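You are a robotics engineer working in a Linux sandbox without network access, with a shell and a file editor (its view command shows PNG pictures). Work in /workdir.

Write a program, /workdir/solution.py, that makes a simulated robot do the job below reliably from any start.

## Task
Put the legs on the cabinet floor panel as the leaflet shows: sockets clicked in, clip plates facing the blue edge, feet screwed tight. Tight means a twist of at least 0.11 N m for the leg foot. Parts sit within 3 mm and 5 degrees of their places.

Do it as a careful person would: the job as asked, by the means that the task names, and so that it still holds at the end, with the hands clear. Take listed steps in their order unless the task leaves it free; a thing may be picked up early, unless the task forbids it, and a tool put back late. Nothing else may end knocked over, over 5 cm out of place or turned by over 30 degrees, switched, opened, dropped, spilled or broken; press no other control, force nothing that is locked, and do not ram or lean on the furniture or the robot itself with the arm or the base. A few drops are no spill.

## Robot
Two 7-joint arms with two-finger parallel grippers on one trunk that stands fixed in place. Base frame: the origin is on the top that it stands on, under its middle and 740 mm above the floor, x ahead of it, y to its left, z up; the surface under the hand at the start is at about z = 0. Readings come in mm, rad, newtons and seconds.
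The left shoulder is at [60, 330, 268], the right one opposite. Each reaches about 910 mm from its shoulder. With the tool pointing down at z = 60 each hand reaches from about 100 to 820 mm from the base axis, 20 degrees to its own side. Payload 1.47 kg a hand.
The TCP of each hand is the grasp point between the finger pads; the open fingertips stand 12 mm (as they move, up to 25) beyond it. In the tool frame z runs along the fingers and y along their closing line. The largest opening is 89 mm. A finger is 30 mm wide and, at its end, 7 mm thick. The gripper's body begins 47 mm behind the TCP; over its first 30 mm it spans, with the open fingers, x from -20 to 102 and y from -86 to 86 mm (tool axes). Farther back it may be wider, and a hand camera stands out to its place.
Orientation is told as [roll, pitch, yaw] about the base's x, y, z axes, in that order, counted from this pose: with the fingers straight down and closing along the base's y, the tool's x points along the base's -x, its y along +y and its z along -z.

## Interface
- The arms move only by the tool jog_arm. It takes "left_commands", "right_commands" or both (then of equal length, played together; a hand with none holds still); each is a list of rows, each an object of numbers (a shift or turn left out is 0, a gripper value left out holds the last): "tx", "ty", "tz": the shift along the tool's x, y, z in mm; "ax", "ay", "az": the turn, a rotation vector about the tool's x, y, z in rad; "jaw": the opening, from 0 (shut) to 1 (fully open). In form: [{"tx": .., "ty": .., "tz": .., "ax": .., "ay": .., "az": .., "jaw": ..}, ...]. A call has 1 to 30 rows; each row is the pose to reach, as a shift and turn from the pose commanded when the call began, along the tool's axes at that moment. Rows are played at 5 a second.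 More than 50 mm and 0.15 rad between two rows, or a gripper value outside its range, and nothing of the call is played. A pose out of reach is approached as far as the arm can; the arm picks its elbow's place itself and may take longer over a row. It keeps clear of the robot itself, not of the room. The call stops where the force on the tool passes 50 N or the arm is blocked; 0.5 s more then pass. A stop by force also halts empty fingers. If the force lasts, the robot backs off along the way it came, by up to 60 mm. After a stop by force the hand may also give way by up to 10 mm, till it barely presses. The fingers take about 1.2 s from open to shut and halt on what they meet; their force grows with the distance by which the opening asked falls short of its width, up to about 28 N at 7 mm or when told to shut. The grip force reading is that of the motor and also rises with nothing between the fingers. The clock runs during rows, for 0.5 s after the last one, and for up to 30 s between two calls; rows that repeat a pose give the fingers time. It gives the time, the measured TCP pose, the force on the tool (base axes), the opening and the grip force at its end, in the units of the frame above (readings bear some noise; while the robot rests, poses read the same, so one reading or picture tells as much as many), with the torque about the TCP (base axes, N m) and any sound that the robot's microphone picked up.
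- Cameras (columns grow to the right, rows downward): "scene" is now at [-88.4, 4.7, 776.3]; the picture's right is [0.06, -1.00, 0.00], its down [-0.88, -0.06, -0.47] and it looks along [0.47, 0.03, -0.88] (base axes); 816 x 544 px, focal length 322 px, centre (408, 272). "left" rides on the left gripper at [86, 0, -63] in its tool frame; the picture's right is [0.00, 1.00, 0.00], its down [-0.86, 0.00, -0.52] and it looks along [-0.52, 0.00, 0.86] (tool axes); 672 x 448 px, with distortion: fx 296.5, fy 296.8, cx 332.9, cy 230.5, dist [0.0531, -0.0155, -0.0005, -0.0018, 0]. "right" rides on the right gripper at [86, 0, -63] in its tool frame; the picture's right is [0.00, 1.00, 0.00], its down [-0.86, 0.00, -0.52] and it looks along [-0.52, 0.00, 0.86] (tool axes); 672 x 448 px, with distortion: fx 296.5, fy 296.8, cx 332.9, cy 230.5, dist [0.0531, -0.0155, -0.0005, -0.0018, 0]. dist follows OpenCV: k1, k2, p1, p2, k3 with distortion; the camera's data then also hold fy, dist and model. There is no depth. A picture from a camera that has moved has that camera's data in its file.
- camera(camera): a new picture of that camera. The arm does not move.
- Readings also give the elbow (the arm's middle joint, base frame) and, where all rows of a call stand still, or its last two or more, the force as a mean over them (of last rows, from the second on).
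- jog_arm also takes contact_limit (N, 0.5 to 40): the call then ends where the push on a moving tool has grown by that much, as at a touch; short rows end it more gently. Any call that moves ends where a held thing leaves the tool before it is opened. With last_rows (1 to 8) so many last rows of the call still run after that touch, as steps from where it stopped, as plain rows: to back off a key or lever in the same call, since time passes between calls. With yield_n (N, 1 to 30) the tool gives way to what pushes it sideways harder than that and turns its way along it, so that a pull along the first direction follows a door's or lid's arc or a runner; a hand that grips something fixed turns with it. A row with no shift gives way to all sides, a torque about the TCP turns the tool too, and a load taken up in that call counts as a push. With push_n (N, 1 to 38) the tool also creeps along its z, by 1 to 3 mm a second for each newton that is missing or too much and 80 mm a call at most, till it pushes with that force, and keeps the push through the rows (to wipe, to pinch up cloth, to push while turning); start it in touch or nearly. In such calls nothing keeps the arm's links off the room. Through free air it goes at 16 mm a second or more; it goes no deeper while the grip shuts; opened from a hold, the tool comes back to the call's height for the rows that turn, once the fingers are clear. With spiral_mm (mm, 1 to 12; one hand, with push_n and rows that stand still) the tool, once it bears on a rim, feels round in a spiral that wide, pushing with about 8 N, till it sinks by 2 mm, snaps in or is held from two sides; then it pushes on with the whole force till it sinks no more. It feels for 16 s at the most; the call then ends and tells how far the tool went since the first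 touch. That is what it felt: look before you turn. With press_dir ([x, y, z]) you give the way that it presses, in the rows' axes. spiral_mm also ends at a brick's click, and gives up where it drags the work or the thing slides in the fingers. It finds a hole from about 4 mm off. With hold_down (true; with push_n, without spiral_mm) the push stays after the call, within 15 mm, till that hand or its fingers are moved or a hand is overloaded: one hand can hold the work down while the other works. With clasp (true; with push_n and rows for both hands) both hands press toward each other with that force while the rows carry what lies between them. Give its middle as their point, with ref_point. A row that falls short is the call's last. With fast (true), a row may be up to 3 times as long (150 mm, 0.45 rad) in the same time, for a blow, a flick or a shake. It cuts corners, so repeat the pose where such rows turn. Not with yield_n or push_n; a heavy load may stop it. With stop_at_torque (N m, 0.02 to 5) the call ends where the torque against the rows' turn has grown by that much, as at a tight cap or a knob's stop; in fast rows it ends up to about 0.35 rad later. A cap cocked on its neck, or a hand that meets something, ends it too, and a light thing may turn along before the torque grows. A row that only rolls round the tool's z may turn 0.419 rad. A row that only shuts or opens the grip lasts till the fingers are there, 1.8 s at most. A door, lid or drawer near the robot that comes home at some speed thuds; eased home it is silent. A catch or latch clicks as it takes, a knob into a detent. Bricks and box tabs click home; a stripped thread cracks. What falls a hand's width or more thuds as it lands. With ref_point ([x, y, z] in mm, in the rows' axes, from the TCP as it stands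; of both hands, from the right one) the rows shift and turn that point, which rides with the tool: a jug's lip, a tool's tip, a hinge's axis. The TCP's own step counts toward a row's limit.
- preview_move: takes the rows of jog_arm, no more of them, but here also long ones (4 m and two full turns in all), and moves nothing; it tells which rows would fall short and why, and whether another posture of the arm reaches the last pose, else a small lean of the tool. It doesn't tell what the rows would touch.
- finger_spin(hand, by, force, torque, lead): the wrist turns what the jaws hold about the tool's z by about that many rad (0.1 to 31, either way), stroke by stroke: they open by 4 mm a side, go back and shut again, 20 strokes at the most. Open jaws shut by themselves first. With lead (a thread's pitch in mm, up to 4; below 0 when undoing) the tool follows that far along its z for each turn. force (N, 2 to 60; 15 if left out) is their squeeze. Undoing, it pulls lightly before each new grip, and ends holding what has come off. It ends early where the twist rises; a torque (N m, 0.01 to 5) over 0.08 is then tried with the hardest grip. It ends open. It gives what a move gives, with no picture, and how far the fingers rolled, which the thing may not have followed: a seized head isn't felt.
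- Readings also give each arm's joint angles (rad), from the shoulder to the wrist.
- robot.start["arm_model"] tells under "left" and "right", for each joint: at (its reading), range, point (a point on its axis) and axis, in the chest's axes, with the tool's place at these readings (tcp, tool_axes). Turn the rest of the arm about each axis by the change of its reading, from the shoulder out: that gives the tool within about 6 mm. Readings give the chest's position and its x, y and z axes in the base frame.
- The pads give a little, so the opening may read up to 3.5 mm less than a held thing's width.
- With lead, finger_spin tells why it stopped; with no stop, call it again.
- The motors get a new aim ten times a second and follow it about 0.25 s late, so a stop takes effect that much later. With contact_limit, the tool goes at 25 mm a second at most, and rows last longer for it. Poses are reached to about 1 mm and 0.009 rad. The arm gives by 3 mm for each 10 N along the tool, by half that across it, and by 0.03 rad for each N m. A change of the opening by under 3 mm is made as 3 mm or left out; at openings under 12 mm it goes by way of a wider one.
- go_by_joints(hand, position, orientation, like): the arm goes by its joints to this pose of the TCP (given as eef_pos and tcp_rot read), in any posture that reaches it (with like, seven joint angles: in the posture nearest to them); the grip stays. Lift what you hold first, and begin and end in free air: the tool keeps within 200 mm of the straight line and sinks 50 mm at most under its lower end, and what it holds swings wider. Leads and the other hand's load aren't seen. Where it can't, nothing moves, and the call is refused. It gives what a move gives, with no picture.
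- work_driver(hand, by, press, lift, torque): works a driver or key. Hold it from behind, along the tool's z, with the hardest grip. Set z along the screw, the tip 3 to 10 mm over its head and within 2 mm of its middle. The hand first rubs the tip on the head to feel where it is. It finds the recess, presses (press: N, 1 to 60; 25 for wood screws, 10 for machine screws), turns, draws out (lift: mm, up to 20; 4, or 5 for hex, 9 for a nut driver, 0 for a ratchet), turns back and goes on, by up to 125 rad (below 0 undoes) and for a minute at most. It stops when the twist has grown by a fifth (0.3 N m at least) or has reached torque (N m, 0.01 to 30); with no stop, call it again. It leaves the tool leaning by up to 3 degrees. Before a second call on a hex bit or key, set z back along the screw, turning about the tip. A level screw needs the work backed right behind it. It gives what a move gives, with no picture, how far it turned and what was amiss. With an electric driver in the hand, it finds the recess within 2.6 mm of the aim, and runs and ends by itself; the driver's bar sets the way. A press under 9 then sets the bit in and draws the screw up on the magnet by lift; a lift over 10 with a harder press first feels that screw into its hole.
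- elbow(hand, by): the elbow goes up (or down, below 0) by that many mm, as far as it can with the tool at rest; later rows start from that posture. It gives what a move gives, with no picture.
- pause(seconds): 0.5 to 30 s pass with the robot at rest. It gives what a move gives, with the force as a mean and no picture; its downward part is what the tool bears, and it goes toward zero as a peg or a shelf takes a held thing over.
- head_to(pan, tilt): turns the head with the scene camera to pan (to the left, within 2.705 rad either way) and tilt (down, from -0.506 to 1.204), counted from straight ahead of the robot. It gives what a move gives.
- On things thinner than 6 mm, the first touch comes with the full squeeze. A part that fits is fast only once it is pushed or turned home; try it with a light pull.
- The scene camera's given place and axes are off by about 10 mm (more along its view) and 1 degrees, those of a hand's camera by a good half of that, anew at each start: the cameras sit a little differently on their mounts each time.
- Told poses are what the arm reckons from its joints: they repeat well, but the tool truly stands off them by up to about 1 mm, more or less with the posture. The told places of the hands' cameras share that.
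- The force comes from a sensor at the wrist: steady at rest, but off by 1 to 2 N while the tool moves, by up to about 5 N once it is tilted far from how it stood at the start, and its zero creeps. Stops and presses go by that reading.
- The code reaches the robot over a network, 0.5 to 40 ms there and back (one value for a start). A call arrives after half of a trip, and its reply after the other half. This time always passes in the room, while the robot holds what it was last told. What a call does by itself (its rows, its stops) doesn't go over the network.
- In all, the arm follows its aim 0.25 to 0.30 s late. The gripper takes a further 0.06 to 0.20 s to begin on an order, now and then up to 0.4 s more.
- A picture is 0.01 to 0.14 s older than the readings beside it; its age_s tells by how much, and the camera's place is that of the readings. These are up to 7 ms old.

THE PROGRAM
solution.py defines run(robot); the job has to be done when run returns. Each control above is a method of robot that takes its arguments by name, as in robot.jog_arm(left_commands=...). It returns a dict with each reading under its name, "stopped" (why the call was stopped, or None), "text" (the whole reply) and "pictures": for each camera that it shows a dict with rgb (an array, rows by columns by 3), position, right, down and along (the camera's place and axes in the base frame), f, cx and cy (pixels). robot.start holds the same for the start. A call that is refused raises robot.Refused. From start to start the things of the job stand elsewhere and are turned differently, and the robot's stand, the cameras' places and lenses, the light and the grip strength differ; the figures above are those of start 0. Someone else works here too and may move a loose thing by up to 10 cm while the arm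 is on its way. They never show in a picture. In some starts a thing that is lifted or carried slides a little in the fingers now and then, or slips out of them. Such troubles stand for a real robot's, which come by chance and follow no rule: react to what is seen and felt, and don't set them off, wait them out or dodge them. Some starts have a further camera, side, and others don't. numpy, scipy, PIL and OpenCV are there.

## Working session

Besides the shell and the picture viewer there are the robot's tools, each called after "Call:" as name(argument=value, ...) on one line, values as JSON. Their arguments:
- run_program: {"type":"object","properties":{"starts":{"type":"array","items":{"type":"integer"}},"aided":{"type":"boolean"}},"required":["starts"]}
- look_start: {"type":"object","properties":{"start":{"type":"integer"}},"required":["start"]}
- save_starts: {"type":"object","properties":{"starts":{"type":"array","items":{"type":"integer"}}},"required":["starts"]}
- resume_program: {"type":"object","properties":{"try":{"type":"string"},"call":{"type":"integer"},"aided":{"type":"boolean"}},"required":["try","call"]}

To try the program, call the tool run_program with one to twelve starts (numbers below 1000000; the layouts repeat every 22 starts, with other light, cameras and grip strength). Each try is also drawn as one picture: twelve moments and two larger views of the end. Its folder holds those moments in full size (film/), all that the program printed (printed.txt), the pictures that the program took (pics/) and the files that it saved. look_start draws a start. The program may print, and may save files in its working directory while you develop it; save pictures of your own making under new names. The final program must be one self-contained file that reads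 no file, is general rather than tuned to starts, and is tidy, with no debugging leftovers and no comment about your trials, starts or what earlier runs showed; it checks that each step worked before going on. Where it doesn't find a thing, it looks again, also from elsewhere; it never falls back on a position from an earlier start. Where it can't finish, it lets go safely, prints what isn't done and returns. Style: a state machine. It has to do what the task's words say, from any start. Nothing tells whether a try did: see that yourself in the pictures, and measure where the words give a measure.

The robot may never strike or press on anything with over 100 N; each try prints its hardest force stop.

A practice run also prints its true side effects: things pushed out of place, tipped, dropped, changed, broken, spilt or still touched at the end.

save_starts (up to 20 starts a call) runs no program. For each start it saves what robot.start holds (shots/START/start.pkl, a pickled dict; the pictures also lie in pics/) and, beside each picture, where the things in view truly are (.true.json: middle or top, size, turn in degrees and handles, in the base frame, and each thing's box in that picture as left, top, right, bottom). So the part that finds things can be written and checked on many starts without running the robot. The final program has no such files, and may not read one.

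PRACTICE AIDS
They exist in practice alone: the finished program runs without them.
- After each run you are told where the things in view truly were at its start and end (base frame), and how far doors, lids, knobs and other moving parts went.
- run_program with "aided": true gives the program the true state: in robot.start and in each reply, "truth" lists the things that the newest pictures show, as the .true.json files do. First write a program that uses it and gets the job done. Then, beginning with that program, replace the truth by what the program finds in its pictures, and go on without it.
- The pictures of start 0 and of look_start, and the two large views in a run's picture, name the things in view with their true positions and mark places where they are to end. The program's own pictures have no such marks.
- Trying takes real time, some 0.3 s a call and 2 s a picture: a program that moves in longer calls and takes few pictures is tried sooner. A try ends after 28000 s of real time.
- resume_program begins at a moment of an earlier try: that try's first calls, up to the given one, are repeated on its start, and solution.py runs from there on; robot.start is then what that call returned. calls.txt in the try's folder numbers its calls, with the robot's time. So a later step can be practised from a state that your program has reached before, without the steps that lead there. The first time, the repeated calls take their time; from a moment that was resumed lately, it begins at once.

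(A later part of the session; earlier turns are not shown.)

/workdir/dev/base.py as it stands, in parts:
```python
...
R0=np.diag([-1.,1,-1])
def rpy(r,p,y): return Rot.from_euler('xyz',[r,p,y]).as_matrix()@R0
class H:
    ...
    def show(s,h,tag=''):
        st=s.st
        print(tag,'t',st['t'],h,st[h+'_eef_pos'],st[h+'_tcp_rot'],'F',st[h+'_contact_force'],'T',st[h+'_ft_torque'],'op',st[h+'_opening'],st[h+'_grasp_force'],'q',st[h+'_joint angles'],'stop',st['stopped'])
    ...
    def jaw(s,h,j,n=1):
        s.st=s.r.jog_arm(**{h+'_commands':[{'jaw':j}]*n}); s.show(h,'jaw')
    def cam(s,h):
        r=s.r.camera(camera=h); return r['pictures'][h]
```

Call:
run_program(starts=[0], aided=true)

```text
start 0: the program ran to its end; ended at 36 s after 37 calls; force stops 0; side effects: none; picture: runs/004_start0/film.png
truly, at the start (base frame, mm): cabinet leg middle [295.0, 476.0, 52.0], turned -79.0 degrees; toe kick clip middle [551.0, 410.0, 10.0], turned 154.0 degrees; cabinet leg middle [443.0, -160.0, 52.0], turned -157.0 degrees; toe kick clip middle [394.0, -287.0, 10.0], turned 160.0 degrees; cabinet leg middle [418.0, 347.0, 52.0], turned 95.0 degrees; cabinet leg middle [64.0, -204.0, 52.0], turned 142.0 degrees; leg socket middle [432.0, 455.0, 18.0], turned 167.0 degrees; leg foot middle [162.0, 393.0, 19.0], turned 163.0 degrees; leg socket middle [198.0, -167.0, 18.0], turned -1.0 degrees; leg foot middle [236.0, -417.0, 19.0], turned -14.0 degrees; leg socket middle [185.0, 304.0, 18.0], turned 169.0 degrees; leg foot middle [451.0, 577.0, 19.0], turned -92.0 degrees; leg socket middle [549.0, -232.0, 18.0], turned 60.0 degrees; leg foot middle [502.0, -388.0, 19.0], turned -55.0 degrees; leaflet middle [601.0, 108.0, 133.0], turned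 -90.0 degrees
truly, at the end (base frame, mm): cabinet leg middle [295.0, 476.0, 52.0], turned -79.0 degrees; toe kick clip middle [551.0, 410.0, 10.0], turned 154.0 degrees; cabinet leg middle [443.0, -160.0, 52.0], turned -157.0 degrees; toe kick clip middle [394.0, -287.0, 10.0], turned 160.0 degrees; cabinet leg middle [418.0, 347.0, 52.0], turned 95.0 degrees; cabinet leg middle [64.0, -204.0, 52.0], turned 142.0 degrees; leg socket middle [432.0, 455.0, 18.0], turned 167.0 degrees; leg foot middle [162.0, 393.0, 19.0], turned 163.0 degrees; leg socket middle [198.0, -167.0, 18.0], turned -1.0 degrees; leg foot middle [236.0, -417.0, 19.0], turned -14.0 degrees; leg socket middle [185.0, 304.0, 18.0], turned 169.0 degrees; leg foot middle [451.0, 577.0, 19.0], turned -92.0 degrees; leaflet middle [601.0, 108.0, 133.0], turned -90.0 degrees
'yaw': 60.0, 'tilt': 0, 'foot_top_z': [0.0, 35.0]}, {'name': 'leg foot', 'centre': [502.0, -388.0, 19.0], 'size': [54.0, 54.0, 38.0], 'yaw': -55.0, 'tilt': 0, 'foot_top_z': [0.0, 38.0]}, {'name': 'leaflet', 'centre': [601.0, 108.0, 133.0], 'size': [420.0, 193.0, 265.0], 'yaw': -90.0, 'tilt': 0, 'foot_top_z': [0.0, 265.0]}], 'pictures': {}}
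move t 16.4 right [329.7, -287.0, 199.4] [-0.002, 0.003, 0.0] F [-0.2, 0.1, 0.2] T [-0.02, -0.02, 0.0] op 88.8 0.1 q [0.862, -0.833, -0.613, 2.686, -0.468, 1.23, -2.552] stop None
move t 17.8 right [370.6, -286.2, 71.0] [-0.002, 0.003, 0.0] F [-0.1, 0.1, -0.3] T [-0.02, -0.02, 0.0] op 88.8 0.0 q [1.033, -0.342, -0.969, 2.766, -0.487, 0.637, -2.646] stop None
move t 19.2 right [329.7, -261.2, 200.1] [0.002, -0.009, 0.0] F [0.0, 0.1, 0.3] T [0.0, -0.01, 0.01] op 88.8 0.1 q [0.908, -0.801, -0.578, 2.684, -0.436, 1.196, -2.494] stop None
move t 20.8 right [179.4, -167.3, 160.5] [0.0, 0.004, -0.002] F [0.3, -0.1, 0.3] T [0.02, 0.05, 0.0] op 88.8 0.2 q [1.119, -1.018, -0.185, 2.972, -0.166, 1.185, -2.056] stop None
move t 22.0 right [198.0, -166.1, 69.6] [-0.002, 0.007, -0.002] F [0.0, 0.0, 0.0] T [0.0, 0.0, 0.01] op 88.8 0.1 q [1.063, -0.674, -0.288, 3.105, -0.267, 0.714, -2.1] stop None
move t 24.4 right [329.5, -260.3, 200.3] [0.0, -0.003, 0.007] F [-0.1, 0.2, 0.1] T [-0.04, -0.02, 0.0] op 88.8 0.1 q [0.848, -0.768, -0.525, 2.683, -0.387, 1.178, -2.541] stop None
move t 25.7 right [443.8, -160.3, 140.8] [0.0, -0.001, -0.003] F [0.5, 0.3, 0.5] T [-0.05, 0.06, 0.0] op 88.8 0.1 q [1.117, -0.061, -0.695, 2.363, -0.056, 0.824, -2.679] stop None
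move t 28.3 right [398.8, -387.5, 199.0] [0.002, -0.005, -0.003] F [-0.1, 0.0, -0.1] T [0.0, -0.01, 0.01] op 88.8 0.1 q [0.742, -0.6, -0.82, 2.498, -0.473, 1.121, -2.904] stop None
move t 30.5 right [480.1, -388.8, 69.8] [0.003, 0.002, 0.005] F [0.2, 0.3, 0.0] T [-0.04, 0.04, 0.01] op 88.8 0.1 q [1.759, -0.393, -1.909, 2.375, -0.576, 0.717, -2.866] stop None
move t 31.9 right [479.8, -387.6, 201.0] [0.0, 0.002, -0.003] F [0.0, 0.0, 0.2] T [0.01, 0.0, -0.01] op 88.8 0.1 q [1.292, -0.522, -1.281, 2.224, -0.553, 1.145, -2.838] stop None
move t 34.3 right [329.9, -49.6, 198.4] [-0.003, 0.002, -0.004] F [0.0, 0.1, -0.1] T [-0.01, -0.01, -0.01] op 88.8 0.0 q [1.524, -0.3, -0.677, 2.368, -0.22, 1.025, -2.154] stop None
move t 35.6 right [260.5, -50.8, 60.6] [0.002, -0.007, 0.003] F [0.1, -0.2, 0.3] T [0.04, 0.01, 0.0] op 88.8 0.0 q [1.616, -0.108, -0.688, 2.698, -0.147, 0.525, -2.087] stop None
```

```bash
cd /workdir; ls runs/004_start0 runs/004_start0/pics; head -c 5000 runs/004_start0/printed.txt | cut -c1-900; cat runs/004_start0/calls.txt | head -8; grep -n "short\|posture" runs/004_start0/printed.txt | cut -c1-1500
```

```text
runs/004_start0:
calls.txt
film
film.png
pics
printed.txt
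solution.py

runs/004_start0/pics:
000_left.json
000_left.png
000_right.json
000_right.png
000_scene.json
000_scene.png
003_left.json
003_left.png
006_left.json
006_left.png
008_left.json
008_left.png
010_left.json
010_left.png
013_left.json
013_left.png
015_left.json
015_left.png
017_left.json
017_left.png
022_right.json
022_right.png
024_right.json
024_right.png
027_right.json
027_right.png
030_right.json
030_right.png
033_right.json
033_right.png
037_right.json
037_right.png
041_right.json
041_right.png
043_right.json
043_right.png
move t 2.4 right [330.1, -329.8, 330.0] [0.0, 0.0, 0.0] F [0.2, 0.1, 0.2] T [-0.01, 0.03, 0.0] op 88.8 0.1 q [0.84, -0.88, -0.515, 2.334, -0.389, 1.616, -2.665] stop None
t: 2.4
left_eef_pos: [415.5, 203.9, 286.5]
left_tcp_rot: [0.0, 0.0, 0.0]
left_contact_force: [-0.1, 0.1, 0.0]
left_ft_torque: [-0.01, -0.01, 0.0]
left_opening: 88.8
left_grasp_force: 0.0
left_joint angles: [0.665, -0.358, -0.279, 2.215, -0.101, 1.274, -2.709]
left_elbow: [25.9, 374.9, 559.8]
right_eef_pos: [330.1, -329.8, 330.0]
right_tcp_rot: [0.0, 0.0, 0.0]
right_contact_force: [0.2, 0.1, 0.2]
right_ft_torque: [-0.01, 0.03, 0.0]
right_opening: 88.8
right_grasp_force: 0.1
right_joint angles: [0.84, -0.88, -0.515, 2.334, -0.389, 1.616, -2.665]
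right_elbow: [-52.1, -494.0, 490.1]
right joints allow a turn about the tool's z of: [6.283, -1.571]
chest position: [0.1, -0.0, 268.1]
chest axes: [[1.0, 0.0, 0.0], [0.0, 1.0, 0.0], [0.0, 0.0, 1.0]]
head pan, tilt: [0.065, 1.077]
dict_keys(['stopped', 'text', 't', 'left_eef_pos', 'left_tcp_rot', 'left_contact_force', 'left_ft_torque', 'left_opening', 'left_grasp_force', 'left_joint angles', 'left_elbow', 'right_eef_pos', 'right_tcp_rot', 'right_contact_force', 'right_ft_torque', 'right_opening', 'right_grasp_force', 'right_joint angles', 'right_elbow', "right joints allow a turn about the tool's z of", 'chest position', 'chest axes', 'head pan, tilt', 'truth', 'pictures']) dict_keys([])
move t 3.9 left [394.1, 107.4, 289.6] [-0.001, -0.562, -0.001] F [-0.1, 0.1, -0.3] T [-0.05, -0.02, -0.01] op 88.8 0.0 q [0.623, -0.576, 0.103, 2.557, -0.442, 0.77, -2.161] stop None
move t 5.6 left [521.2, 231.5, 250.5] [0.0, -0.558, -0.002] F [0.3, -0.1, 0.1] T [-0.04, 0.06, 0.01] op 88.8 0.0 q [0.515, -0.33, -0.283, 2.506, -0.489, 0.447, -2.534] stop None
move t 6.8 left [519.5, 107.2, 249.7] [0.002, -0.557, 0.007] F [0.3, 0.1, -0.1] T [-0.07, 0.03, -0.01] op 88.8 0.0 q [0.572, -0.154, -0.056, 2.327, -0.557, 0.545, -2.201] stop None
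move t 8.9 left [520.1, 1.1, 249.8] [0.002, -0.565, -0.004] F [0.3, 0.1, -0.3] T [-0.04, 0.02, 0.0] op 88.8 0.1 q [0.649, 0.049, 0.065, 2.084, -0.616, 0.658, -2.004] stop None
move t 10.9 left [464.6, -1.2, 130.6] [-0.007, -0.559, 0.004] F [0.6, 0.2, 0.0] T [-0.08, 0.08, -0.02] op 88.8 0.1 q [0.684, 0.141, 0.063, 2.297, -0.97, 0.456, -1.559] stop None
move t 12.1 left [464.9, 108.3, 130.4] [0.0, -0.559, -0.002] F [0.7, 0.3, -0.3] T [-0.09, 0.06, -0.02] op 88.8 0.1 q [0.545, -0.051, -0.047, 2.546, -1.073, 0.293, -1.658] stop None
move t 13.3 left [465.5, 230.0, 130.3] [0.002, -0.557, -0.004] F [0.5, 0.2, 0.0] T [-0.05, 0.06, 0.0] op 88.8 0.1 q [0.367, -0.188, -0.25, 2.724, -1.164, 0.112, -1.904] stop None
move t 15.0 left [378.6, 198.2, 300.0] [-0.002, -0.005, -0.002] F [0.4, 0.0, 0.0] T [-0.02, 0.06, -0.01] op 88.8 0.0 q [0.906, -0.513, -0.408, 2.271, -0.204, 1.346, -2.553] stop None
{'stopped': None, 'text': 'left hand would fall short: row 4 (row 4: joint 1 at its end (1 is at the shoulder); short by 550.0 mm and 0.611 rad; no clear posture reaches the last pose from here)', 'left hand would fall short': 'row 4 (row 4: joint 1 at its end (1 is at the shoulder); short by 550.0 mm and 0.611 rad; no clear posture reaches the last pose from here)', 'truth': [{'name': 'cabinet leg', 'centre': [295.0, 476.0, 52.0], 'size': [38.0, 38.0, 104.0], 'yaw': -79.0, 'tilt': 0, 'foot_top_z': [0.0, 105.0]}, {'name': 'toe kick clip', 'centre': [551.0, 410.0, 10.0], 'size': [50.0, 55.0, 20.0], 'yaw': 154.0, 'tilt': 0, 'foot_top_z': [0.0, 20.0]}, {'name': 'cabinet leg', 'centre': [443.0, -160.0, 52.0], 'size': [38.0, 38.0, 104.0], 'yaw': -157.0, 'tilt': 0, 'foot_top_z': [0.0, 105.0]}, {'name': 'toe kick clip', 'centre': [394.0, -287.0, 10.0], 'size': [50.0, 55.0, 20.0], 'yaw': 160.0, 
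1 2.4 s jog_arm
2 3.9 s jog_arm
3 3.9 s camera
4 5.6 s jog_arm
5 5.7 s camera
6 6.8 s jog_arm
7 6.8 s camera
8 8.9 s jog_arm
32:{'stopped': None, 'text': 'left hand would fall short: row 4 (row 4: joint 1 at its end (1 is at the shoulder); short by 550.0 mm and 0.611 rad; no clear posture reaches the last pose from here)', 'left hand would fall short': 'row 4 (row 4: joint 1 at its end (1 is at the shoulder); short by 550.0 mm and 0.611 rad; no clear posture reaches the last pose from here)', 'truth': [{'name': 'cabinet leg', 'centre': [295.0, 476.0, 52.0], 'size': [38.0, 38.0, 104.0], 'yaw': -79.0, 'tilt': 0, 'foot_top_z': [0.0, 105.0]}, {'name': 'toe kick clip', 'centre': [551.0, 410.0, 10.0], 'size': [50.0, 55.0, 20.0], 'yaw': 154.0, 'tilt': 0, 'foot_top_z': [0.0, 20.0]}, {'name': 'cabinet leg', 'centre': [443.0, -160.0, 52.0], 'size': [38.0, 38.0, 104.0], 'yaw': -157.0, 'tilt': 0, 'foot_top_z': [0.0, 105.0]}, {'name': 'toe kick clip', 'centre': [394.0, -287.0, 10.0], 'size': [50.0, 55.0, 20.0], 'yaw': 160.0, 'tilt': 0, 'foot_top_z': [0.0, 20.0]}, {'name': 'cabinet leg', 'centre': [418.0, 347.0, 52.0], 'size': [38.0, 38.0, 104.0], 'yaw': 95.0, 'tilt': 0, 'foot_top_z': [0.0, 105.0]}, {'name': 'cabinet leg', 'centre': [64.0, -204.0, 52.0], 'size': [38.0, 38.0, 104.0], 'yaw': 142.0, 'tilt': 0, 'foot_top_z': [0.0, 105.0]}, {'name': 'leg socket', 'centre': [432.0, 455.0, 18.0], 'size': [58.0, 58.0, 35.0], 'yaw': 167.0, 'tilt': 0, 'foot_top_z': [0.0, 35.0]}, {'name': 'leg foot', 'centre': [162.0, 393.0, 19.0], 'size': [54.0, 54.0, 38.0], 'yaw': 163.0, 'tilt': 0, 'foot_top_z': [0.0, 38.0]}, {'name': 'l
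```

```bash
cd /workdir; cat > dev/mont.py <<'E'
import sys,cv2,numpy as np
# mont.py out cols scale rot files...
out,cols,sc,rot=sys.argv[1],int(sys.argv[2]),float(sys.argv[3]),int(sys.argv[4])
ims=[]
for f in sys.argv[5:]:
    im=cv2.imread(f)
    if rot: im=im[::-1,::-1].copy()
    im=cv2.resize(im,None,fx=sc,fy=sc,interpolation=cv2.INTER_CUBIC if sc>1 else cv2.INTER_AREA)
    if ims and im.shape!=ims[0].shape: im=cv2.resize(im,ims[0].shape[1::-1])
    cv2.putText(im,f.split('/')[-1][:-4],(5,18),0,.6,(0,0,255),2)
    ims.append(im)
while len(ims)%cols: ims.append(np.zeros_like(ims[0]))
cv2.imwrite(out,np.vstack([np.hstack(ims[i:i+cols]) for i in range(0,len(ims),cols)]))
E
P=runs/004_start0/pics; python3 dev/mont.py view/a.png 2 1.3 1 $P/006_left.png $P/010_left.png $P/017_left.png $P/013_left.png; python3 dev/mont.py view/b.png 3 0.9 1 $P/02*_right.png $P/03*_right.png $P/04*_right.png $P/003_left.png
```

```text
(no output)
```

View /workdir/view/a.png

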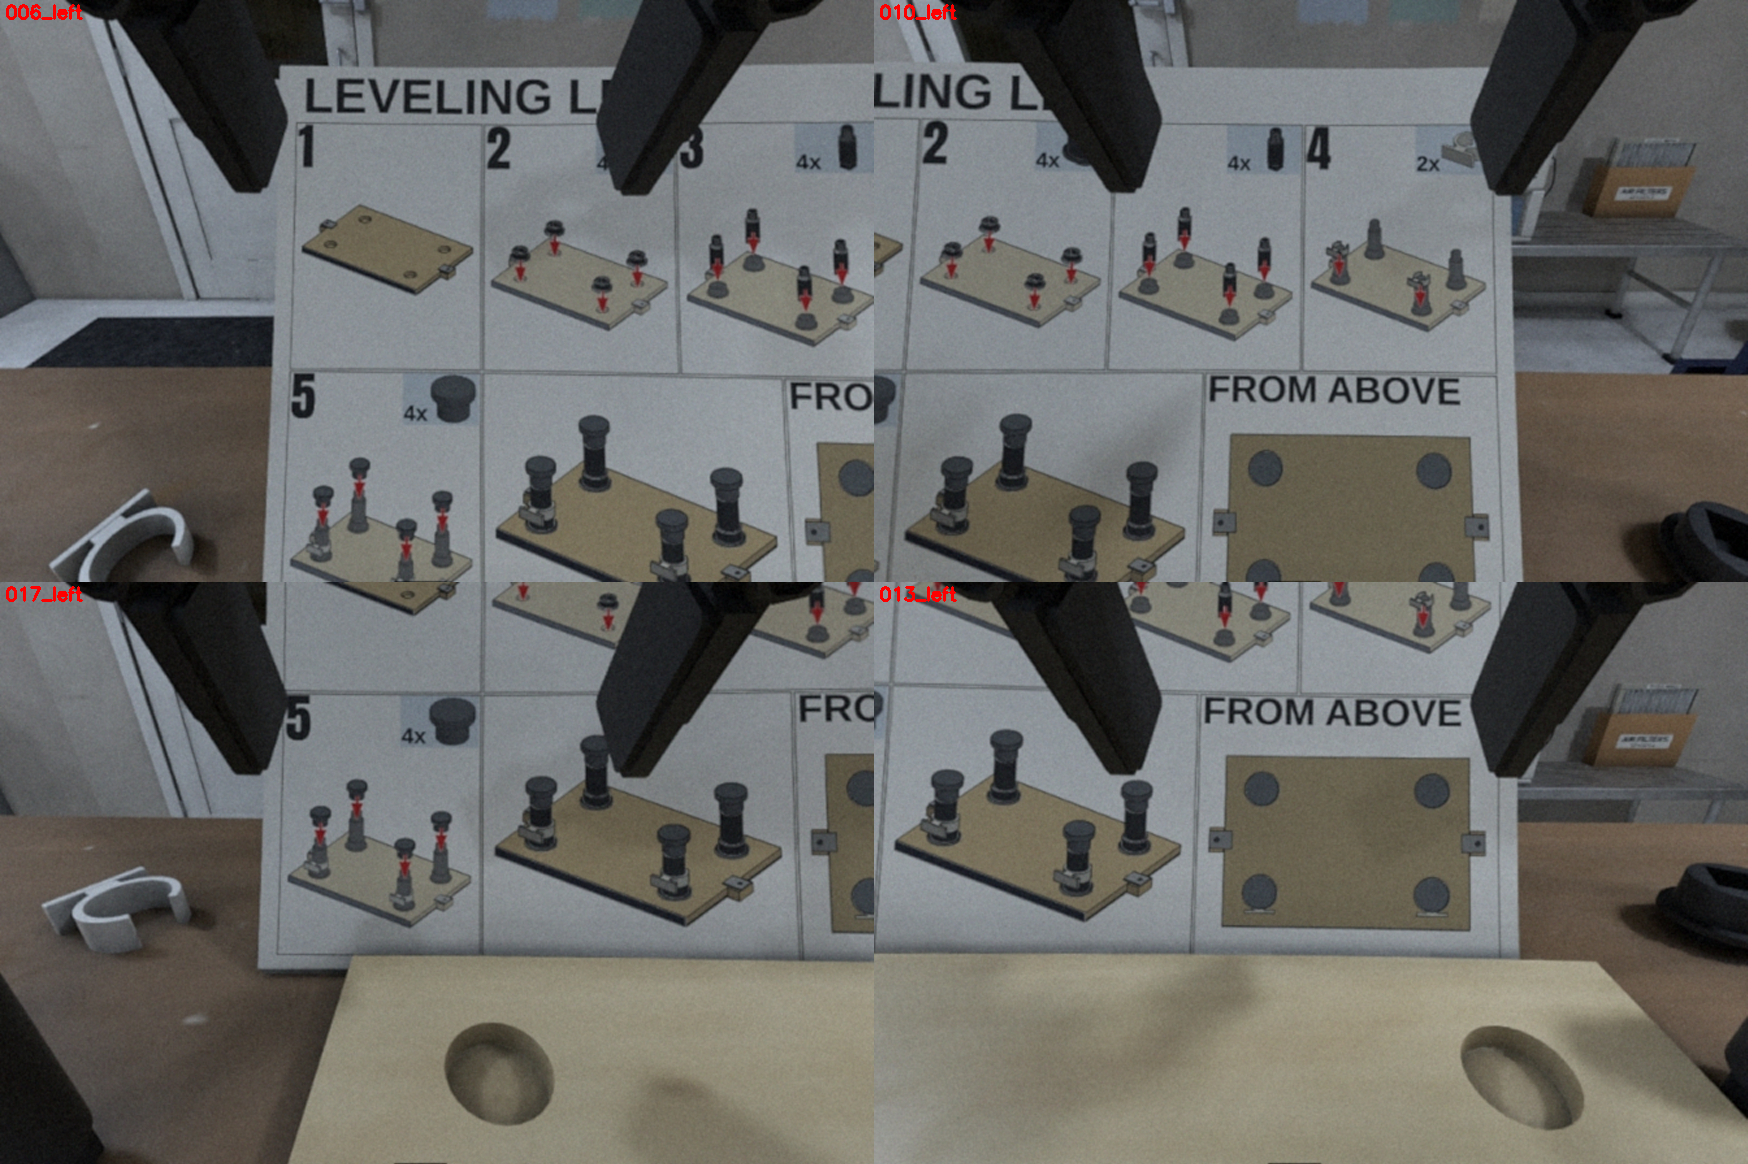

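View /workdir/view/b.png

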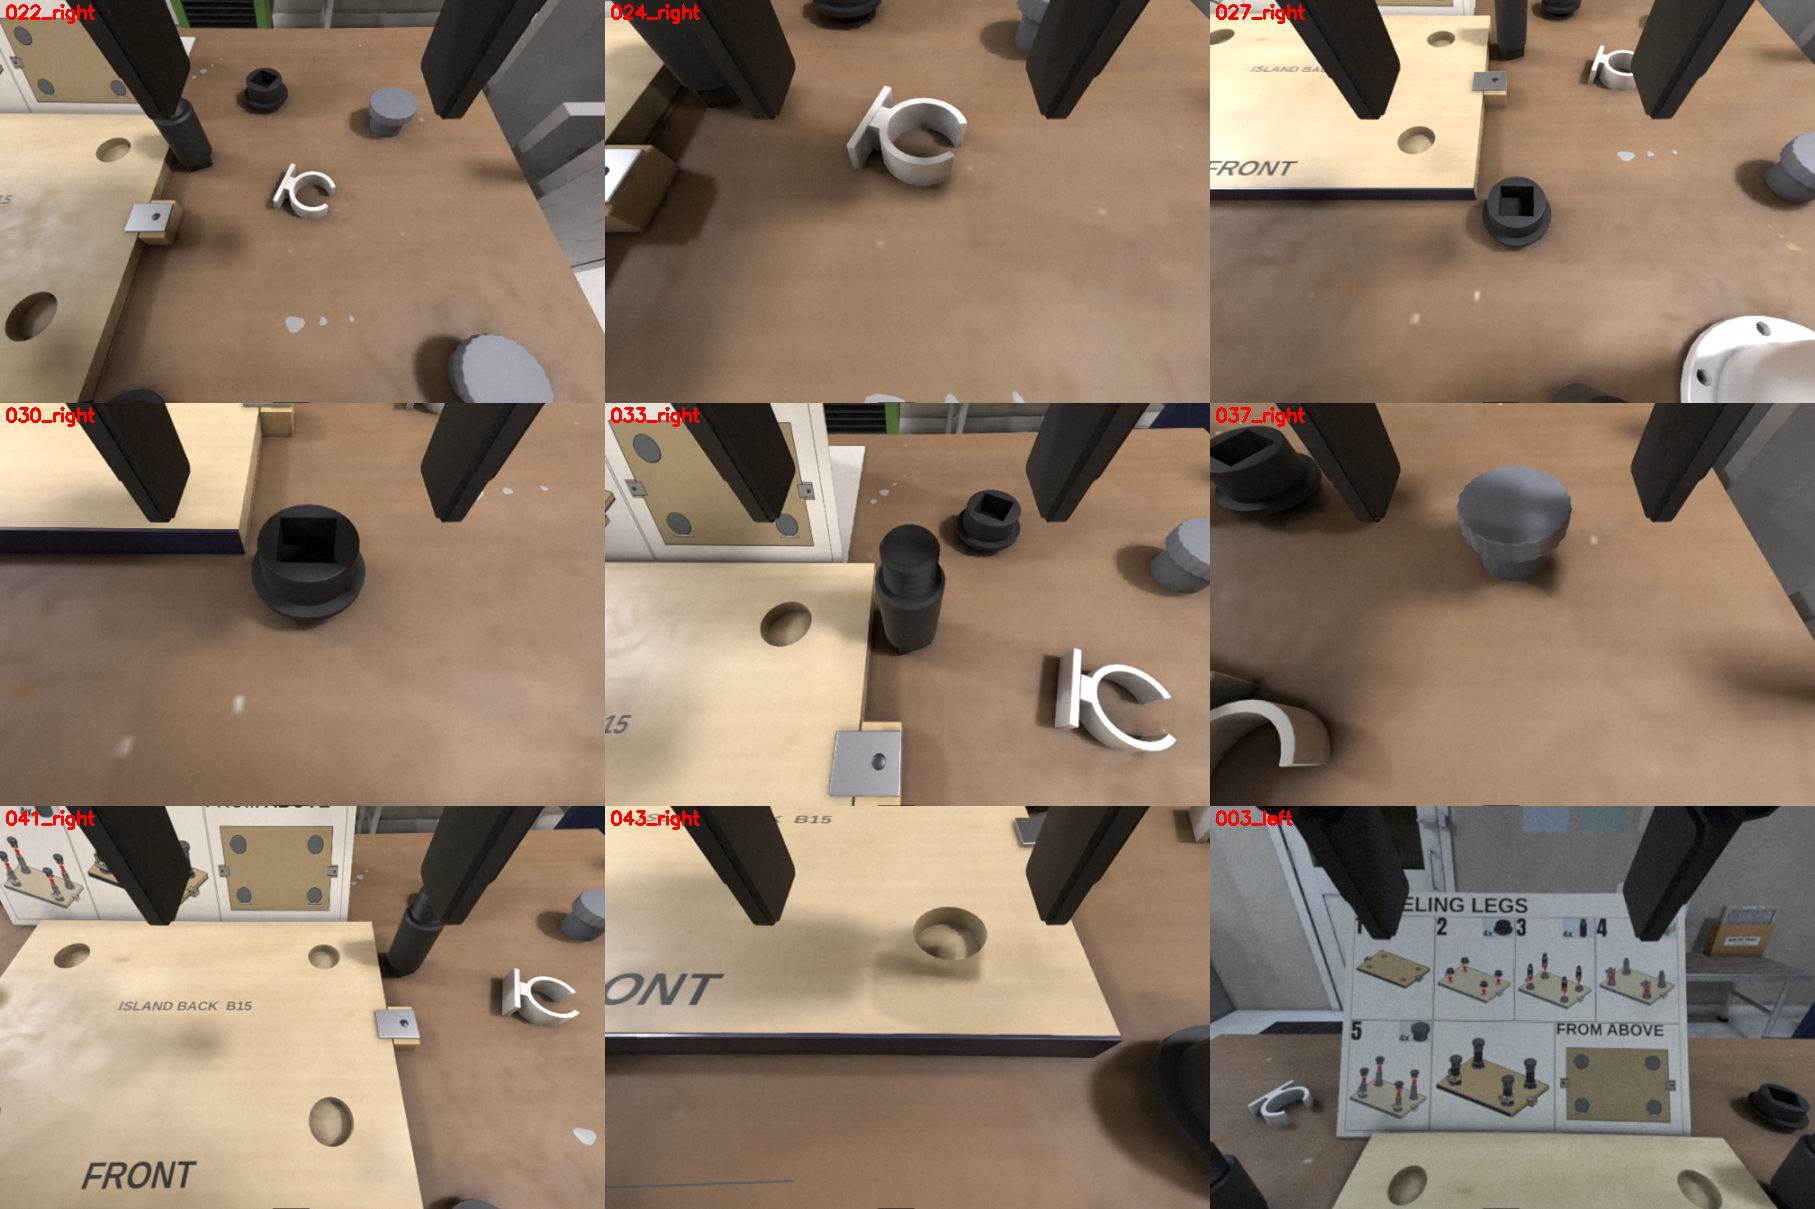

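View /workdir/runs/004_start0/film.png

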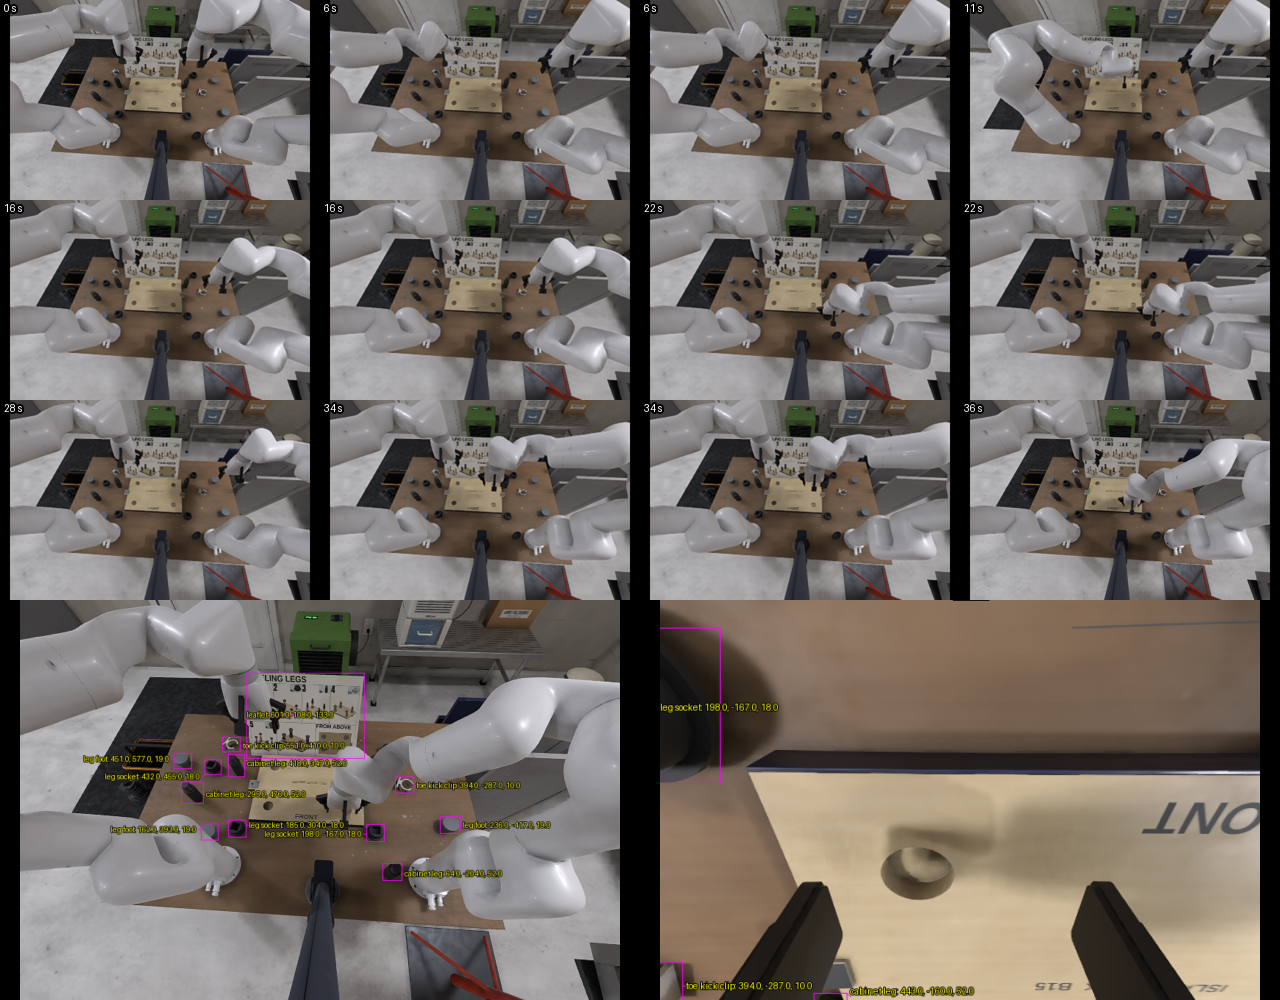

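```bash
cd /workdir; python3 - <<'E'
s=open('dev/base.py').read()
s=s.replace("""    def cam(s,h):
        r=s.r.camera(camera=h); return r['pictures'][h]
""","""    def cam(s,h,tag=''):
        r=s.r.camera(camera=h); s.n+=1
        d={k:v for k,v in r.items() if k not in('pictures',)}; d['pic']=r['pictures'][h]; d['hand']=h; d['tag']=tag
        pickle.dump(d,open(f'v{s.n:03d}_{h}_{tag}.pkl','wb'))
        return r['pictures'][h]
    def go(s,h,p,R,jaw=None,**kw):
        while True:
            rows=s.rows(h,p,R,jaw)
            s.st=s.r.jog_arm(**{h+'_commands':(rows+[rows[-1]]*2)[:30]},**kw)
            if len(rows)<=30: break
        s.show(h,'go')
""")
open('dev/base.py','w').write(s)
E
cat dev/base.py > solution.py; cat >> solution.py <<'E'
def run(robot):
    g=H(robot)
    D=rpy(0,0,0)
    g.go('left',[300,450,330],D)
    # panel views, right
    for p,o in [([330,60,300],(0,0,0)),([360,100,330],(0,.5,0)),([360,100,200],(0,.2,-.8)),([360,100,200],(0,.2,-1.57)),([330,100,220],(0,.2,-2.4)),([330,100,260],(0,.2,-3.1)),([330,100,220],(0,.2,-1.5)),([330,60,180],(0,0,0)),([300,-30,100],(0,0,0)),([450,-30,100],(0,0,0)),([400,100,150],(0,.1,.6))]:
        g.go('right',p,rpy(0,0,o[2])@R0@rpy(0,o[1],0)); g.cam('right','panel')
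    # leaflet close
    P=rpy(0,-0.56,0)
    g.go('right',[420,130,250],P)
    for p in [[535,150,225],[535,50,225],[535,-30,225],[495,-20,140],[495,100,140]]:
        g.go('right',p,P); g.cam('right','leaf')
    g.go('right',[330,-150,300],D)
    g.go('left',[330,200,300],D)
    for p,o in [([330,140,300],(0,0,0)),([360,100,330],(0,.5,0)),([360,100,200],(0,.2,-.8)),([360,140,200],(0,.2,-1.57)),([330,160,220],(0,.2,-2.4)),([330,160,260],(0,.2,-3.1)),([330,100,220],(0,.2,-1.5)),([330,160,180],(0,0,0)),([300,230,100],(0,0,0)),([450,230,100],(0,0,0)),([400,100,150],(0,.1,.6))]:
        g.go('left',p,rpy(0,0,o[2])@R0@rpy(0,o[1],0)); g.cam('left','panel')
    # gripper outline: right camera looks along +y at the left hand
    g.go('left',[330,130,200],D)
    g.go('right',[330,-130,300],rpy(0,0,1.57)@R0@rpy(0,-1.03,0))
    for yaw in (0,-1.571,-3.14):
        g.go('left',[330,130,200],rpy(0,0,yaw)); g.cam('right','grip')
        if yaw==-1.571:
            for j in (.7,.45,0):
                g.jaw('left',j,3); g.cam('right','gripj')
            g.jaw('left',1,3)
    g.go('left',[330,130,200],rpy(0,0,-1.5))
    g.go('left',[330,130,200],D)
E
```

```text
(no output)
```

Call:
run_program(starts=[0])

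```text
start 0: the program ran to its end; ended at 85 s after 75 calls; force stops 0; side effects: none; picture: runs/005_start0/film.png
truly, at the start (base frame, mm): cabinet leg middle [295.0, 476.0, 52.0], turned -79.0 degrees; toe kick clip middle [551.0, 410.0, 10.0], turned 154.0 degrees; cabinet leg middle [443.0, -160.0, 52.0], turned -157.0 degrees; toe kick clip middle [394.0, -287.0, 10.0], turned 160.0 degrees; cabinet leg middle [418.0, 347.0, 52.0], turned 95.0 degrees; cabinet leg middle [64.0, -204.0, 52.0], turned 142.0 degrees; leg socket middle [432.0, 455.0, 18.0], turned 167.0 degrees; leg foot middle [162.0, 393.0, 19.0], turned 163.0 degrees; leg socket middle [198.0, -167.0, 18.0], turned -1.0 degrees; leg foot middle [236.0, -417.0, 19.0], turned -14.0 degrees; leg socket middle [185.0, 304.0, 18.0], turned 169.0 degrees; leg foot middle [451.0, 577.0, 19.0], turned -92.0 degrees; leg socket middle [549.0, -232.0, 18.0], turned 60.0 degrees; leg foot middle [502.0, -388.0, 19.0], turned -55.0 degrees; leaflet middle [601.0, 108.0, 133.0], turned -90.0 degrees
truly, at the end (base frame, mm): cabinet leg middle [295.0, 476.0, 52.0], turned -79.0 degrees; toe kick clip middle [551.0, 410.0, 10.0], turned 154.0 degrees; cabinet leg middle [443.0, -160.0, 52.0], turned -157.0 degrees; toe kick clip middle [394.0, -287.0, 10.0], turned 160.0 degrees; cabinet leg middle [418.0, 347.0, 52.0], turned 95.0 degrees; cabinet leg middle [64.0, -204.0, 52.0], turned 142.0 degrees; leg socket middle [432.0, 455.0, 18.0], turned 167.0 degrees; leg foot middle [162.0, 393.0, 19.0], turned 163.0 degrees; leg socket middle [198.0, -167.0, 18.0], turned -1.0 degrees; leg foot middle [236.0, -417.0, 19.0], turned -14.0 degrees; leg socket middle [185.0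, 304.0, 18.0], turned 169.0 degrees; leg foot middle [451.0, 577.0, 19.0], turned -92.0 degrees; leg socket middle [549.0, -232.0, 18.0], turned 60.0 degrees; leg foot middle [502.0, -388.0, 19.0], turned -55.0 degrees; leaflet middle [601.0, 108.0, 133.0], turned -90.0 degrees
.192, 2.002, -1.532] stop None
go t 58.1 left [299.8, 230.0, 100.1] [-0.005, 0.0, 0.004] F [0.3, -0.5, 0.0] T [0.07, 0.05, 0.0] op 88.8 0.0 q [1.705, -1.698, -1.237, 2.801, -1.295, 1.796, -1.761] stop None
go t 59.9 left [450.3, 229.7, 99.6] [-0.002, 0.0, 0.003] F [0.5, -0.2, 0.0] T [0.03, 0.08, 0.01] op 88.8 0.1 q [1.977, -1.613, -1.333, 2.335, -1.435, 1.77, -1.96] stop None
go t 61.9 left [399.5, 99.6, 149.4] [0.003, 0.1, 0.599] F [0.2, -0.3, 0.0] T [0.06, 0.04, -0.02] op 88.8 0.1 q [2.318, -1.477, -1.269, 2.227, -1.216, 1.707, -1.089] stop None
go t 63.9 left [330.5, 130.8, 200.1] [0.0, -0.005, -0.004] F [0.5, 0.0, -0.3] T [0.01, 0.07, 0.0] op 88.8 0.0 q [2.255, -1.508, -1.03, 2.417, -1.114, 1.868, -1.527] stop None
go t 66.9 right [329.4, -131.3, 301.2] [0.191, -0.866, 1.166] F [0.0, -0.2, 0.2] T [-0.04, 0.01, 0.0] op 88.8 0.2 q [1.758, -2.019, -0.955, 2.717, -1.115, 1.347, -3.058] stop None
go t 68.0 left [329.2, 129.5, 200.1] [0.0, 0.004, -0.002] F [0.3, 0.1, -0.2] T [-0.02, 0.06, 0.01] op 88.8 0.1 q [2.258, -1.506, -1.033, 2.414, -1.107, 1.866, -1.525] stop None
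go t 71.5 left [330.0, 129.4, 200.0] [-0.005, 0.0, -1.566] F [0.4, -0.3, 0.3] T [0.05, 0.06, 0.0] op 88.8 0.1 q [2.403, -1.721, -0.965, 2.389, -1.203, 2.086, -3.004] stop None
jaw t 73.2 left [329.9, 129.4, 200.0] [0.003, 0.002, -1.566] F [0.4, -0.3, 0.2] T [0.05, 0.06, 0.01] op 62.0 0.1 q [2.402, -1.719, -0.963, 2.396, -1.206, 2.086, -3.002] stop None
jaw t 74.8 left [329.9, 129.4, 199.9] [0.003, 0.002, -1.566] F [0.4, -0.4, 0.3] T [0.06, 0.06, 0.01] op 40.0 0.0 q [2.402, -1.719, -0.963, 2.396, -1.206, 2.086, -3.002] stop None
jaw t 77.0 left [329.9, 129.4, 199.9] [0.003, 0.002, -1.566] F [0.3, -0.3, 0.3] T [0.06, 0.05, 0.01] op 0.0 23.1 q [2.402, -1.719, -0.963, 2.396, -1.206, 2.086, -3.002] stop None
jaw t 79.4 left [329.9, 129.4, 199.7] [0.003, 0.002, -1.566] F [0.5, -0.4, 0.4] T [0.06, 0.07, 0.0] op 88.8 0.1 q [2.402, -1.719, -0.965, 2.396, -1.206, 2.086, -3.002] stop None
go t 80.4 left [329.5, 129.5, 200.1] [-0.004, 0.003, -1.74] F [0.2, -0.5, 0.2] T [0.08, 0.04, 0.0] op 88.8 0.1 q [2.676, -2.019, -0.775, 2.363, -1.326, 2.436, -3.06] stop None
go t 81.8 left [330.3, 130.2, 200.3] [0.004, 0.002, -1.499] F [0.5, 0.0, 0.0] T [0.0, 0.08, 0.0] op 88.8 0.0 q [2.555, -1.908, -0.862, 2.377, -1.283, 2.297, -2.866] stop None
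go t 85.0 left [329.7, 130.3, 199.5] [0.0, 0.0, 0.002] F [0.1, 0.1, 0.2] T [-0.02, 0.03, -0.01] op 88.8 0.1 q [2.29, -1.562, -1.019, 2.412, -1.134, 1.92, -1.499] stop None
```

```bash
cd /workdir; ls runs/005_start0 | tr '\n' ' '; cut -c1-60,110-220 runs/005_start0/printed.txt | head -32; ls runs/005_start0/pics | tr '\n' ' '
```

```text
calls.txt film film.png pics printed.txt solution.py v001_right_panel.pkl v002_right_panel.pkl v003_right_panel.pkl v004_right_panel.pkl v005_right_panel.pkl v006_right_panel.pkl v007_right_panel.pkl v008_right_panel.pkl v009_right_panel.pkl v010_right_panel.pkl v011_right_panel.pkl v012_right_leaf.pkl v013_right_leaf.pkl v014_right_leaf.pkl v015_right_leaf.pkl v016_right_leaf.pkl v017_left_panel.pkl v018_left_panel.pkl v019_left_panel.pkl v020_left_panel.pkl v021_left_panel.pkl v022_left_panel.pkl v023_left_panel.pkl v024_left_panel.pkl v025_left_panel.pkl v026_left_panel.pkl v027_left_panel.pkl v028_right_grip.pkl v029_right_grip.pkl v030_right_gripj.pkl v031_right_gripj.pkl v032_right_gripj.pkl v033_right_grip.pkl go t 2.4 left [299.5, 449.8, 330.0] [0.0, 0.0, 0.0] F [0.1, 9, -1.086, -0.648, 2.307, -0.578, 1.782, -2.868] stop None
go t 4.4 right [329.5, 59.8, 299.7] [0.0, 0.0, 0.0] F [0.1, , -0.019, -0.209, 1.855, -0.003, 1.306, -2.173] stop None
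go t 6.2 right [361.0, 99.9, 330.5] [-0.002, 0.504, 0.002] Fq [0.927, 0.51, -0.23, 1.082, 0.459, 1.934, -2.356] stop None
go t 8.6 right [360.2, 100.1, 199.6] [0.002, 0.201, -0.803]  q [1.211, 0.199, -0.349, 1.904, 0.309, 1.047, -1.625] stop None
go t 10.8 right [359.7, 99.6, 200.2] [0.002, 0.201, -1.569] 0.0 q [1.281, 0.105, -0.37, 2.053, 0.213, 0.841, -0.785] stop None
go t 13.0 right [330.0, 100.6, 220.3] [-0.002, 0.2, -2.396] 0.1 q [1.351, 0.005, -0.323, 2.117, -0.072, 0.829, 0.326] stop None
go t 15.2 right [330.2, 100.1, 259.8] [0.001, 0.201, -3.103].8 0.1 q [1.353, 0.031, -0.278, 1.946, -0.187, 1.07, 1.121] stop None
go t 18.6 right [330.2, 100.2, 220.0] [0.002, 0.196, -1.504].1 q [1.244, 0.03, -0.281, 2.077, 0.166, 0.888, -0.768] stop None
go t 21.8 right [329.7, 60.2, 180.1] [0.002, 0.0, 0.004] F [ [1.161, 0.068, -0.199, 2.107, 0.017, 0.967, -2.192] stop None
go t 23.4 right [299.6, -30.2, 99.7] [0.002, 0.0, 0.002] F [ [1.11, -0.073, -0.215, 2.532, -0.023, 0.679, -2.231] stop None
go t 25.2 right [450.7, -30.7, 99.8] [0.002, 0.0, -0.002] F q [0.927, 0.257, -0.283, 2.128, 0.103, 0.77, -2.56] stop None
go t 27.2 right [399.3, 99.9, 149.5] [-0.002, 0.105, 0.601] 0.0 q [1.004, 0.412, -0.131, 1.712, 0.087, 1.124, -2.904] stop None
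go t 29.6 right [420.7, 130.5, 250.8] [0.003, -0.558, -0.004 0.0 q [1.306, 0.187, -0.272, 1.885, -0.574, 0.86, -1.761] stop None
go t 31.1 right [535.0, 150.1, 224.1] [-0.002, -0.564, 0.0048 0.0 q [1.155, 0.485, -0.319, 1.583, -0.414, 0.77, -1.995] stop None
go t 32.7 right [534.1, 49.4, 225.7] [0.0, -0.558, 0.0] F [0q [1.1, 0.232, -0.358, 1.937, -0.517, 0.634, -2.009] stop None
go t 34.1 right [535.1, -29.5, 225.2] [0.0, -0.561, 0.0] F [q [1.028, 0.066, -0.4, 2.149, -0.593, 0.548, -2.054] stop None
go t 35.7 right [494.9, -20.8, 139.7] [-0.002, -0.559, 0.0] 8 0.0 q [1.054, 0.152, -0.396, 2.286, -0.834, 0.382, -1.733] stop None
go t 37.3 right [495.1, 101.1, 140.0] [0.0, -0.56, 0.0] F [0q [1.164, 0.401, -0.325, 1.943, -0.62, 0.534, -1.759] stop None
go t 39.9 right [329.3, -150.4, 299.6] [0.004, -0.003, 0.0] .0 q [1.059, -0.583, -0.365, 2.327, -0.202, 1.367, -2.349] stop None
go t 42.1 left [330.6, 199.8, 300.1] [0.0, 0.0, 0.0] F [0.2,997, -0.684, -0.401, 2.374, -0.253, 1.415, -2.424] stop None
go t 43.5 left [329.7, 140.0, 299.5] [0.0, 0.0, 0.0] F [0.1,.058, -0.55, -0.347, 2.307, -0.183, 1.36, -2.344] stop None
go t 45.2 left [360.4, 100.2, 330.5] [-0.002, 0.499, -0.002]8 0.1 q [1.079, 0.023, -0.595, 1.719, 0.246, 1.847, -2.649] stop None
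go t 47.7 left [359.5, 100.3, 199.3] [-0.002, 0.203, -0.796]0.0 q [1.841, -0.271, -1.101, 2.217, -0.253, 1.269, -3.054] stop None
go t 49.9 left [360.3, 139.9, 200.3] [0.002, 0.199, -1.569] 0 q [2.47, -1.543, -1.045, 2.239, -1.189, 2.157, -3.058] stop None
go t 50.9 left [351.5, 145.0, 206.1] [0.0, 0.196, -1.791] F  q [2.876, -2.021, -0.689, 2.243, -1.386, 2.719, -3.065] stop None
go t 51.7 left [351.5, 145.0, 206.1] [0.0, 0.201, -1.791] F 1 q [2.878, -2.019, -0.691, 2.241, -1.384, 2.721, -3.063] stop None
go t 53.3 left [330.5, 100.0, 220.0] [0.002, 0.2, -1.496] F  q [2.833, -1.782, -0.86, 2.142, -1.243, 2.464, -2.726] stop None
go t 56.5 left [329.5, 159.8, 179.9] [0.003, 0.0, -0.004] F q [2.22, -1.693, -1.021, 2.485, -1.192, 2.002, -1.532] stop None
go t 58.1 left [299.8, 230.0, 100.1] [-0.005, 0.0, 0.004] F q [1.705, -1.698, -1.237, 2.801, -1.295, 1.796, -1.761] stop None
go t 59.9 left [450.3, 229.7, 99.6] [-0.002, 0.0, 0.003] F [q [1.977, -1.613, -1.333, 2.335, -1.435, 1.77, -1.96] stop None
go t 61.9 left [399.5, 99.6, 149.4] [0.003, 0.1, 0.599] F [0q [2.318, -1.477, -1.269, 2.227, -1.216, 1.707, -1.089] stop None
go t 63.9 left [330.5, 130.8, 200.1] [0.0, -0.005, -0.004] F q [2.255, -1.508, -1.03, 2.417, -1.114, 1.868, -1.527] stop None
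000_left.json 000_left.png 000_right.json 000_right.png 000_scene.json 000_scene.png 003_right.json 003_right.png 006_right.json 006_right.png 008_right.json 008_right.png 010_right.json 010_right.png 013_right.json 013_right.png 015_right.json 015_right.png 018_right.json 018_right.png 020_right.json 020_right.png 022_right.json 022_right.png 025_right.json 025_right.png 027_right.json 027_right.png 031_right.json 031_right.png 033_right.json 033_right.png 035_right.json 035_right.png 037_right.json 037_right.png 040_right.json 040_right.png 045_left.json 045_left.png 047_left.json 047_left.png 049_left.json 049_left.png 052_left.json 052_left.png 054_left.json 054_left.png 056_left.json 056_left.png 058_left.json 058_left.png 061_left.json 061_left.png 063_left.json 063_left.png 065_left.json 065_left.png 068_left.json 068_left.png 073_right.json 073_right.png 075_right.json 075_right.png 078_right.json 078_right.png 080_right.json 080_right.png 082_right.json 082_right.png 086_right.json 086_right.png 
```

View /workdir/runs/005_start0/film.png

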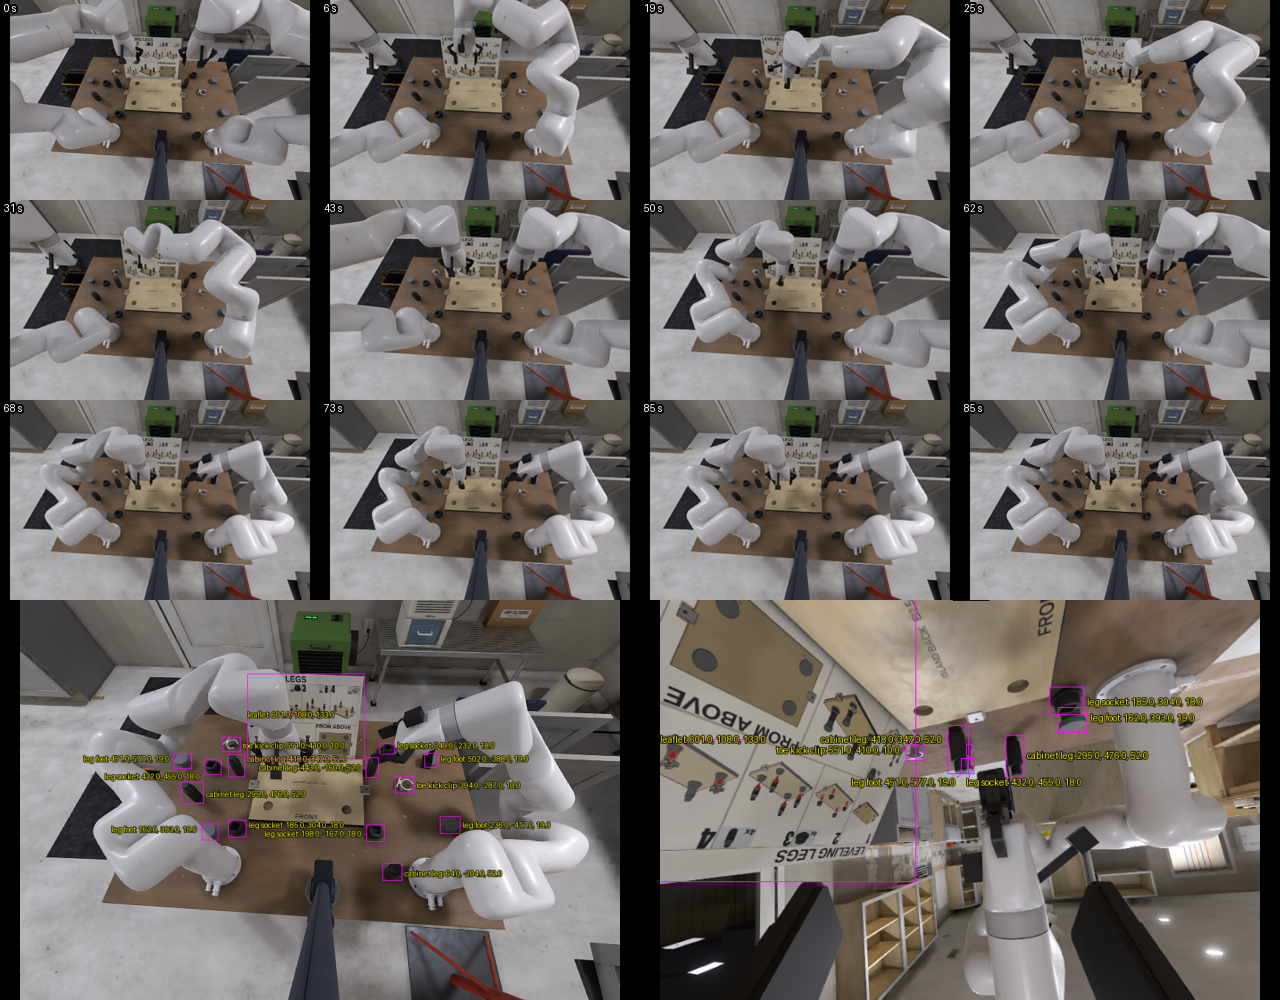

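```bash
cd /workdir; P=runs/005_start0/pics; python3 dev/mont.py view/a.png 2 1.3 1 $P/031_right.png $P/033_right.png $P/037_right.png $P/040_right.png; python3 dev/mont.py view/b.png 3 0.9 1 $P/07*_right.png $P/08*_right.png
```

```text
(no output)
```

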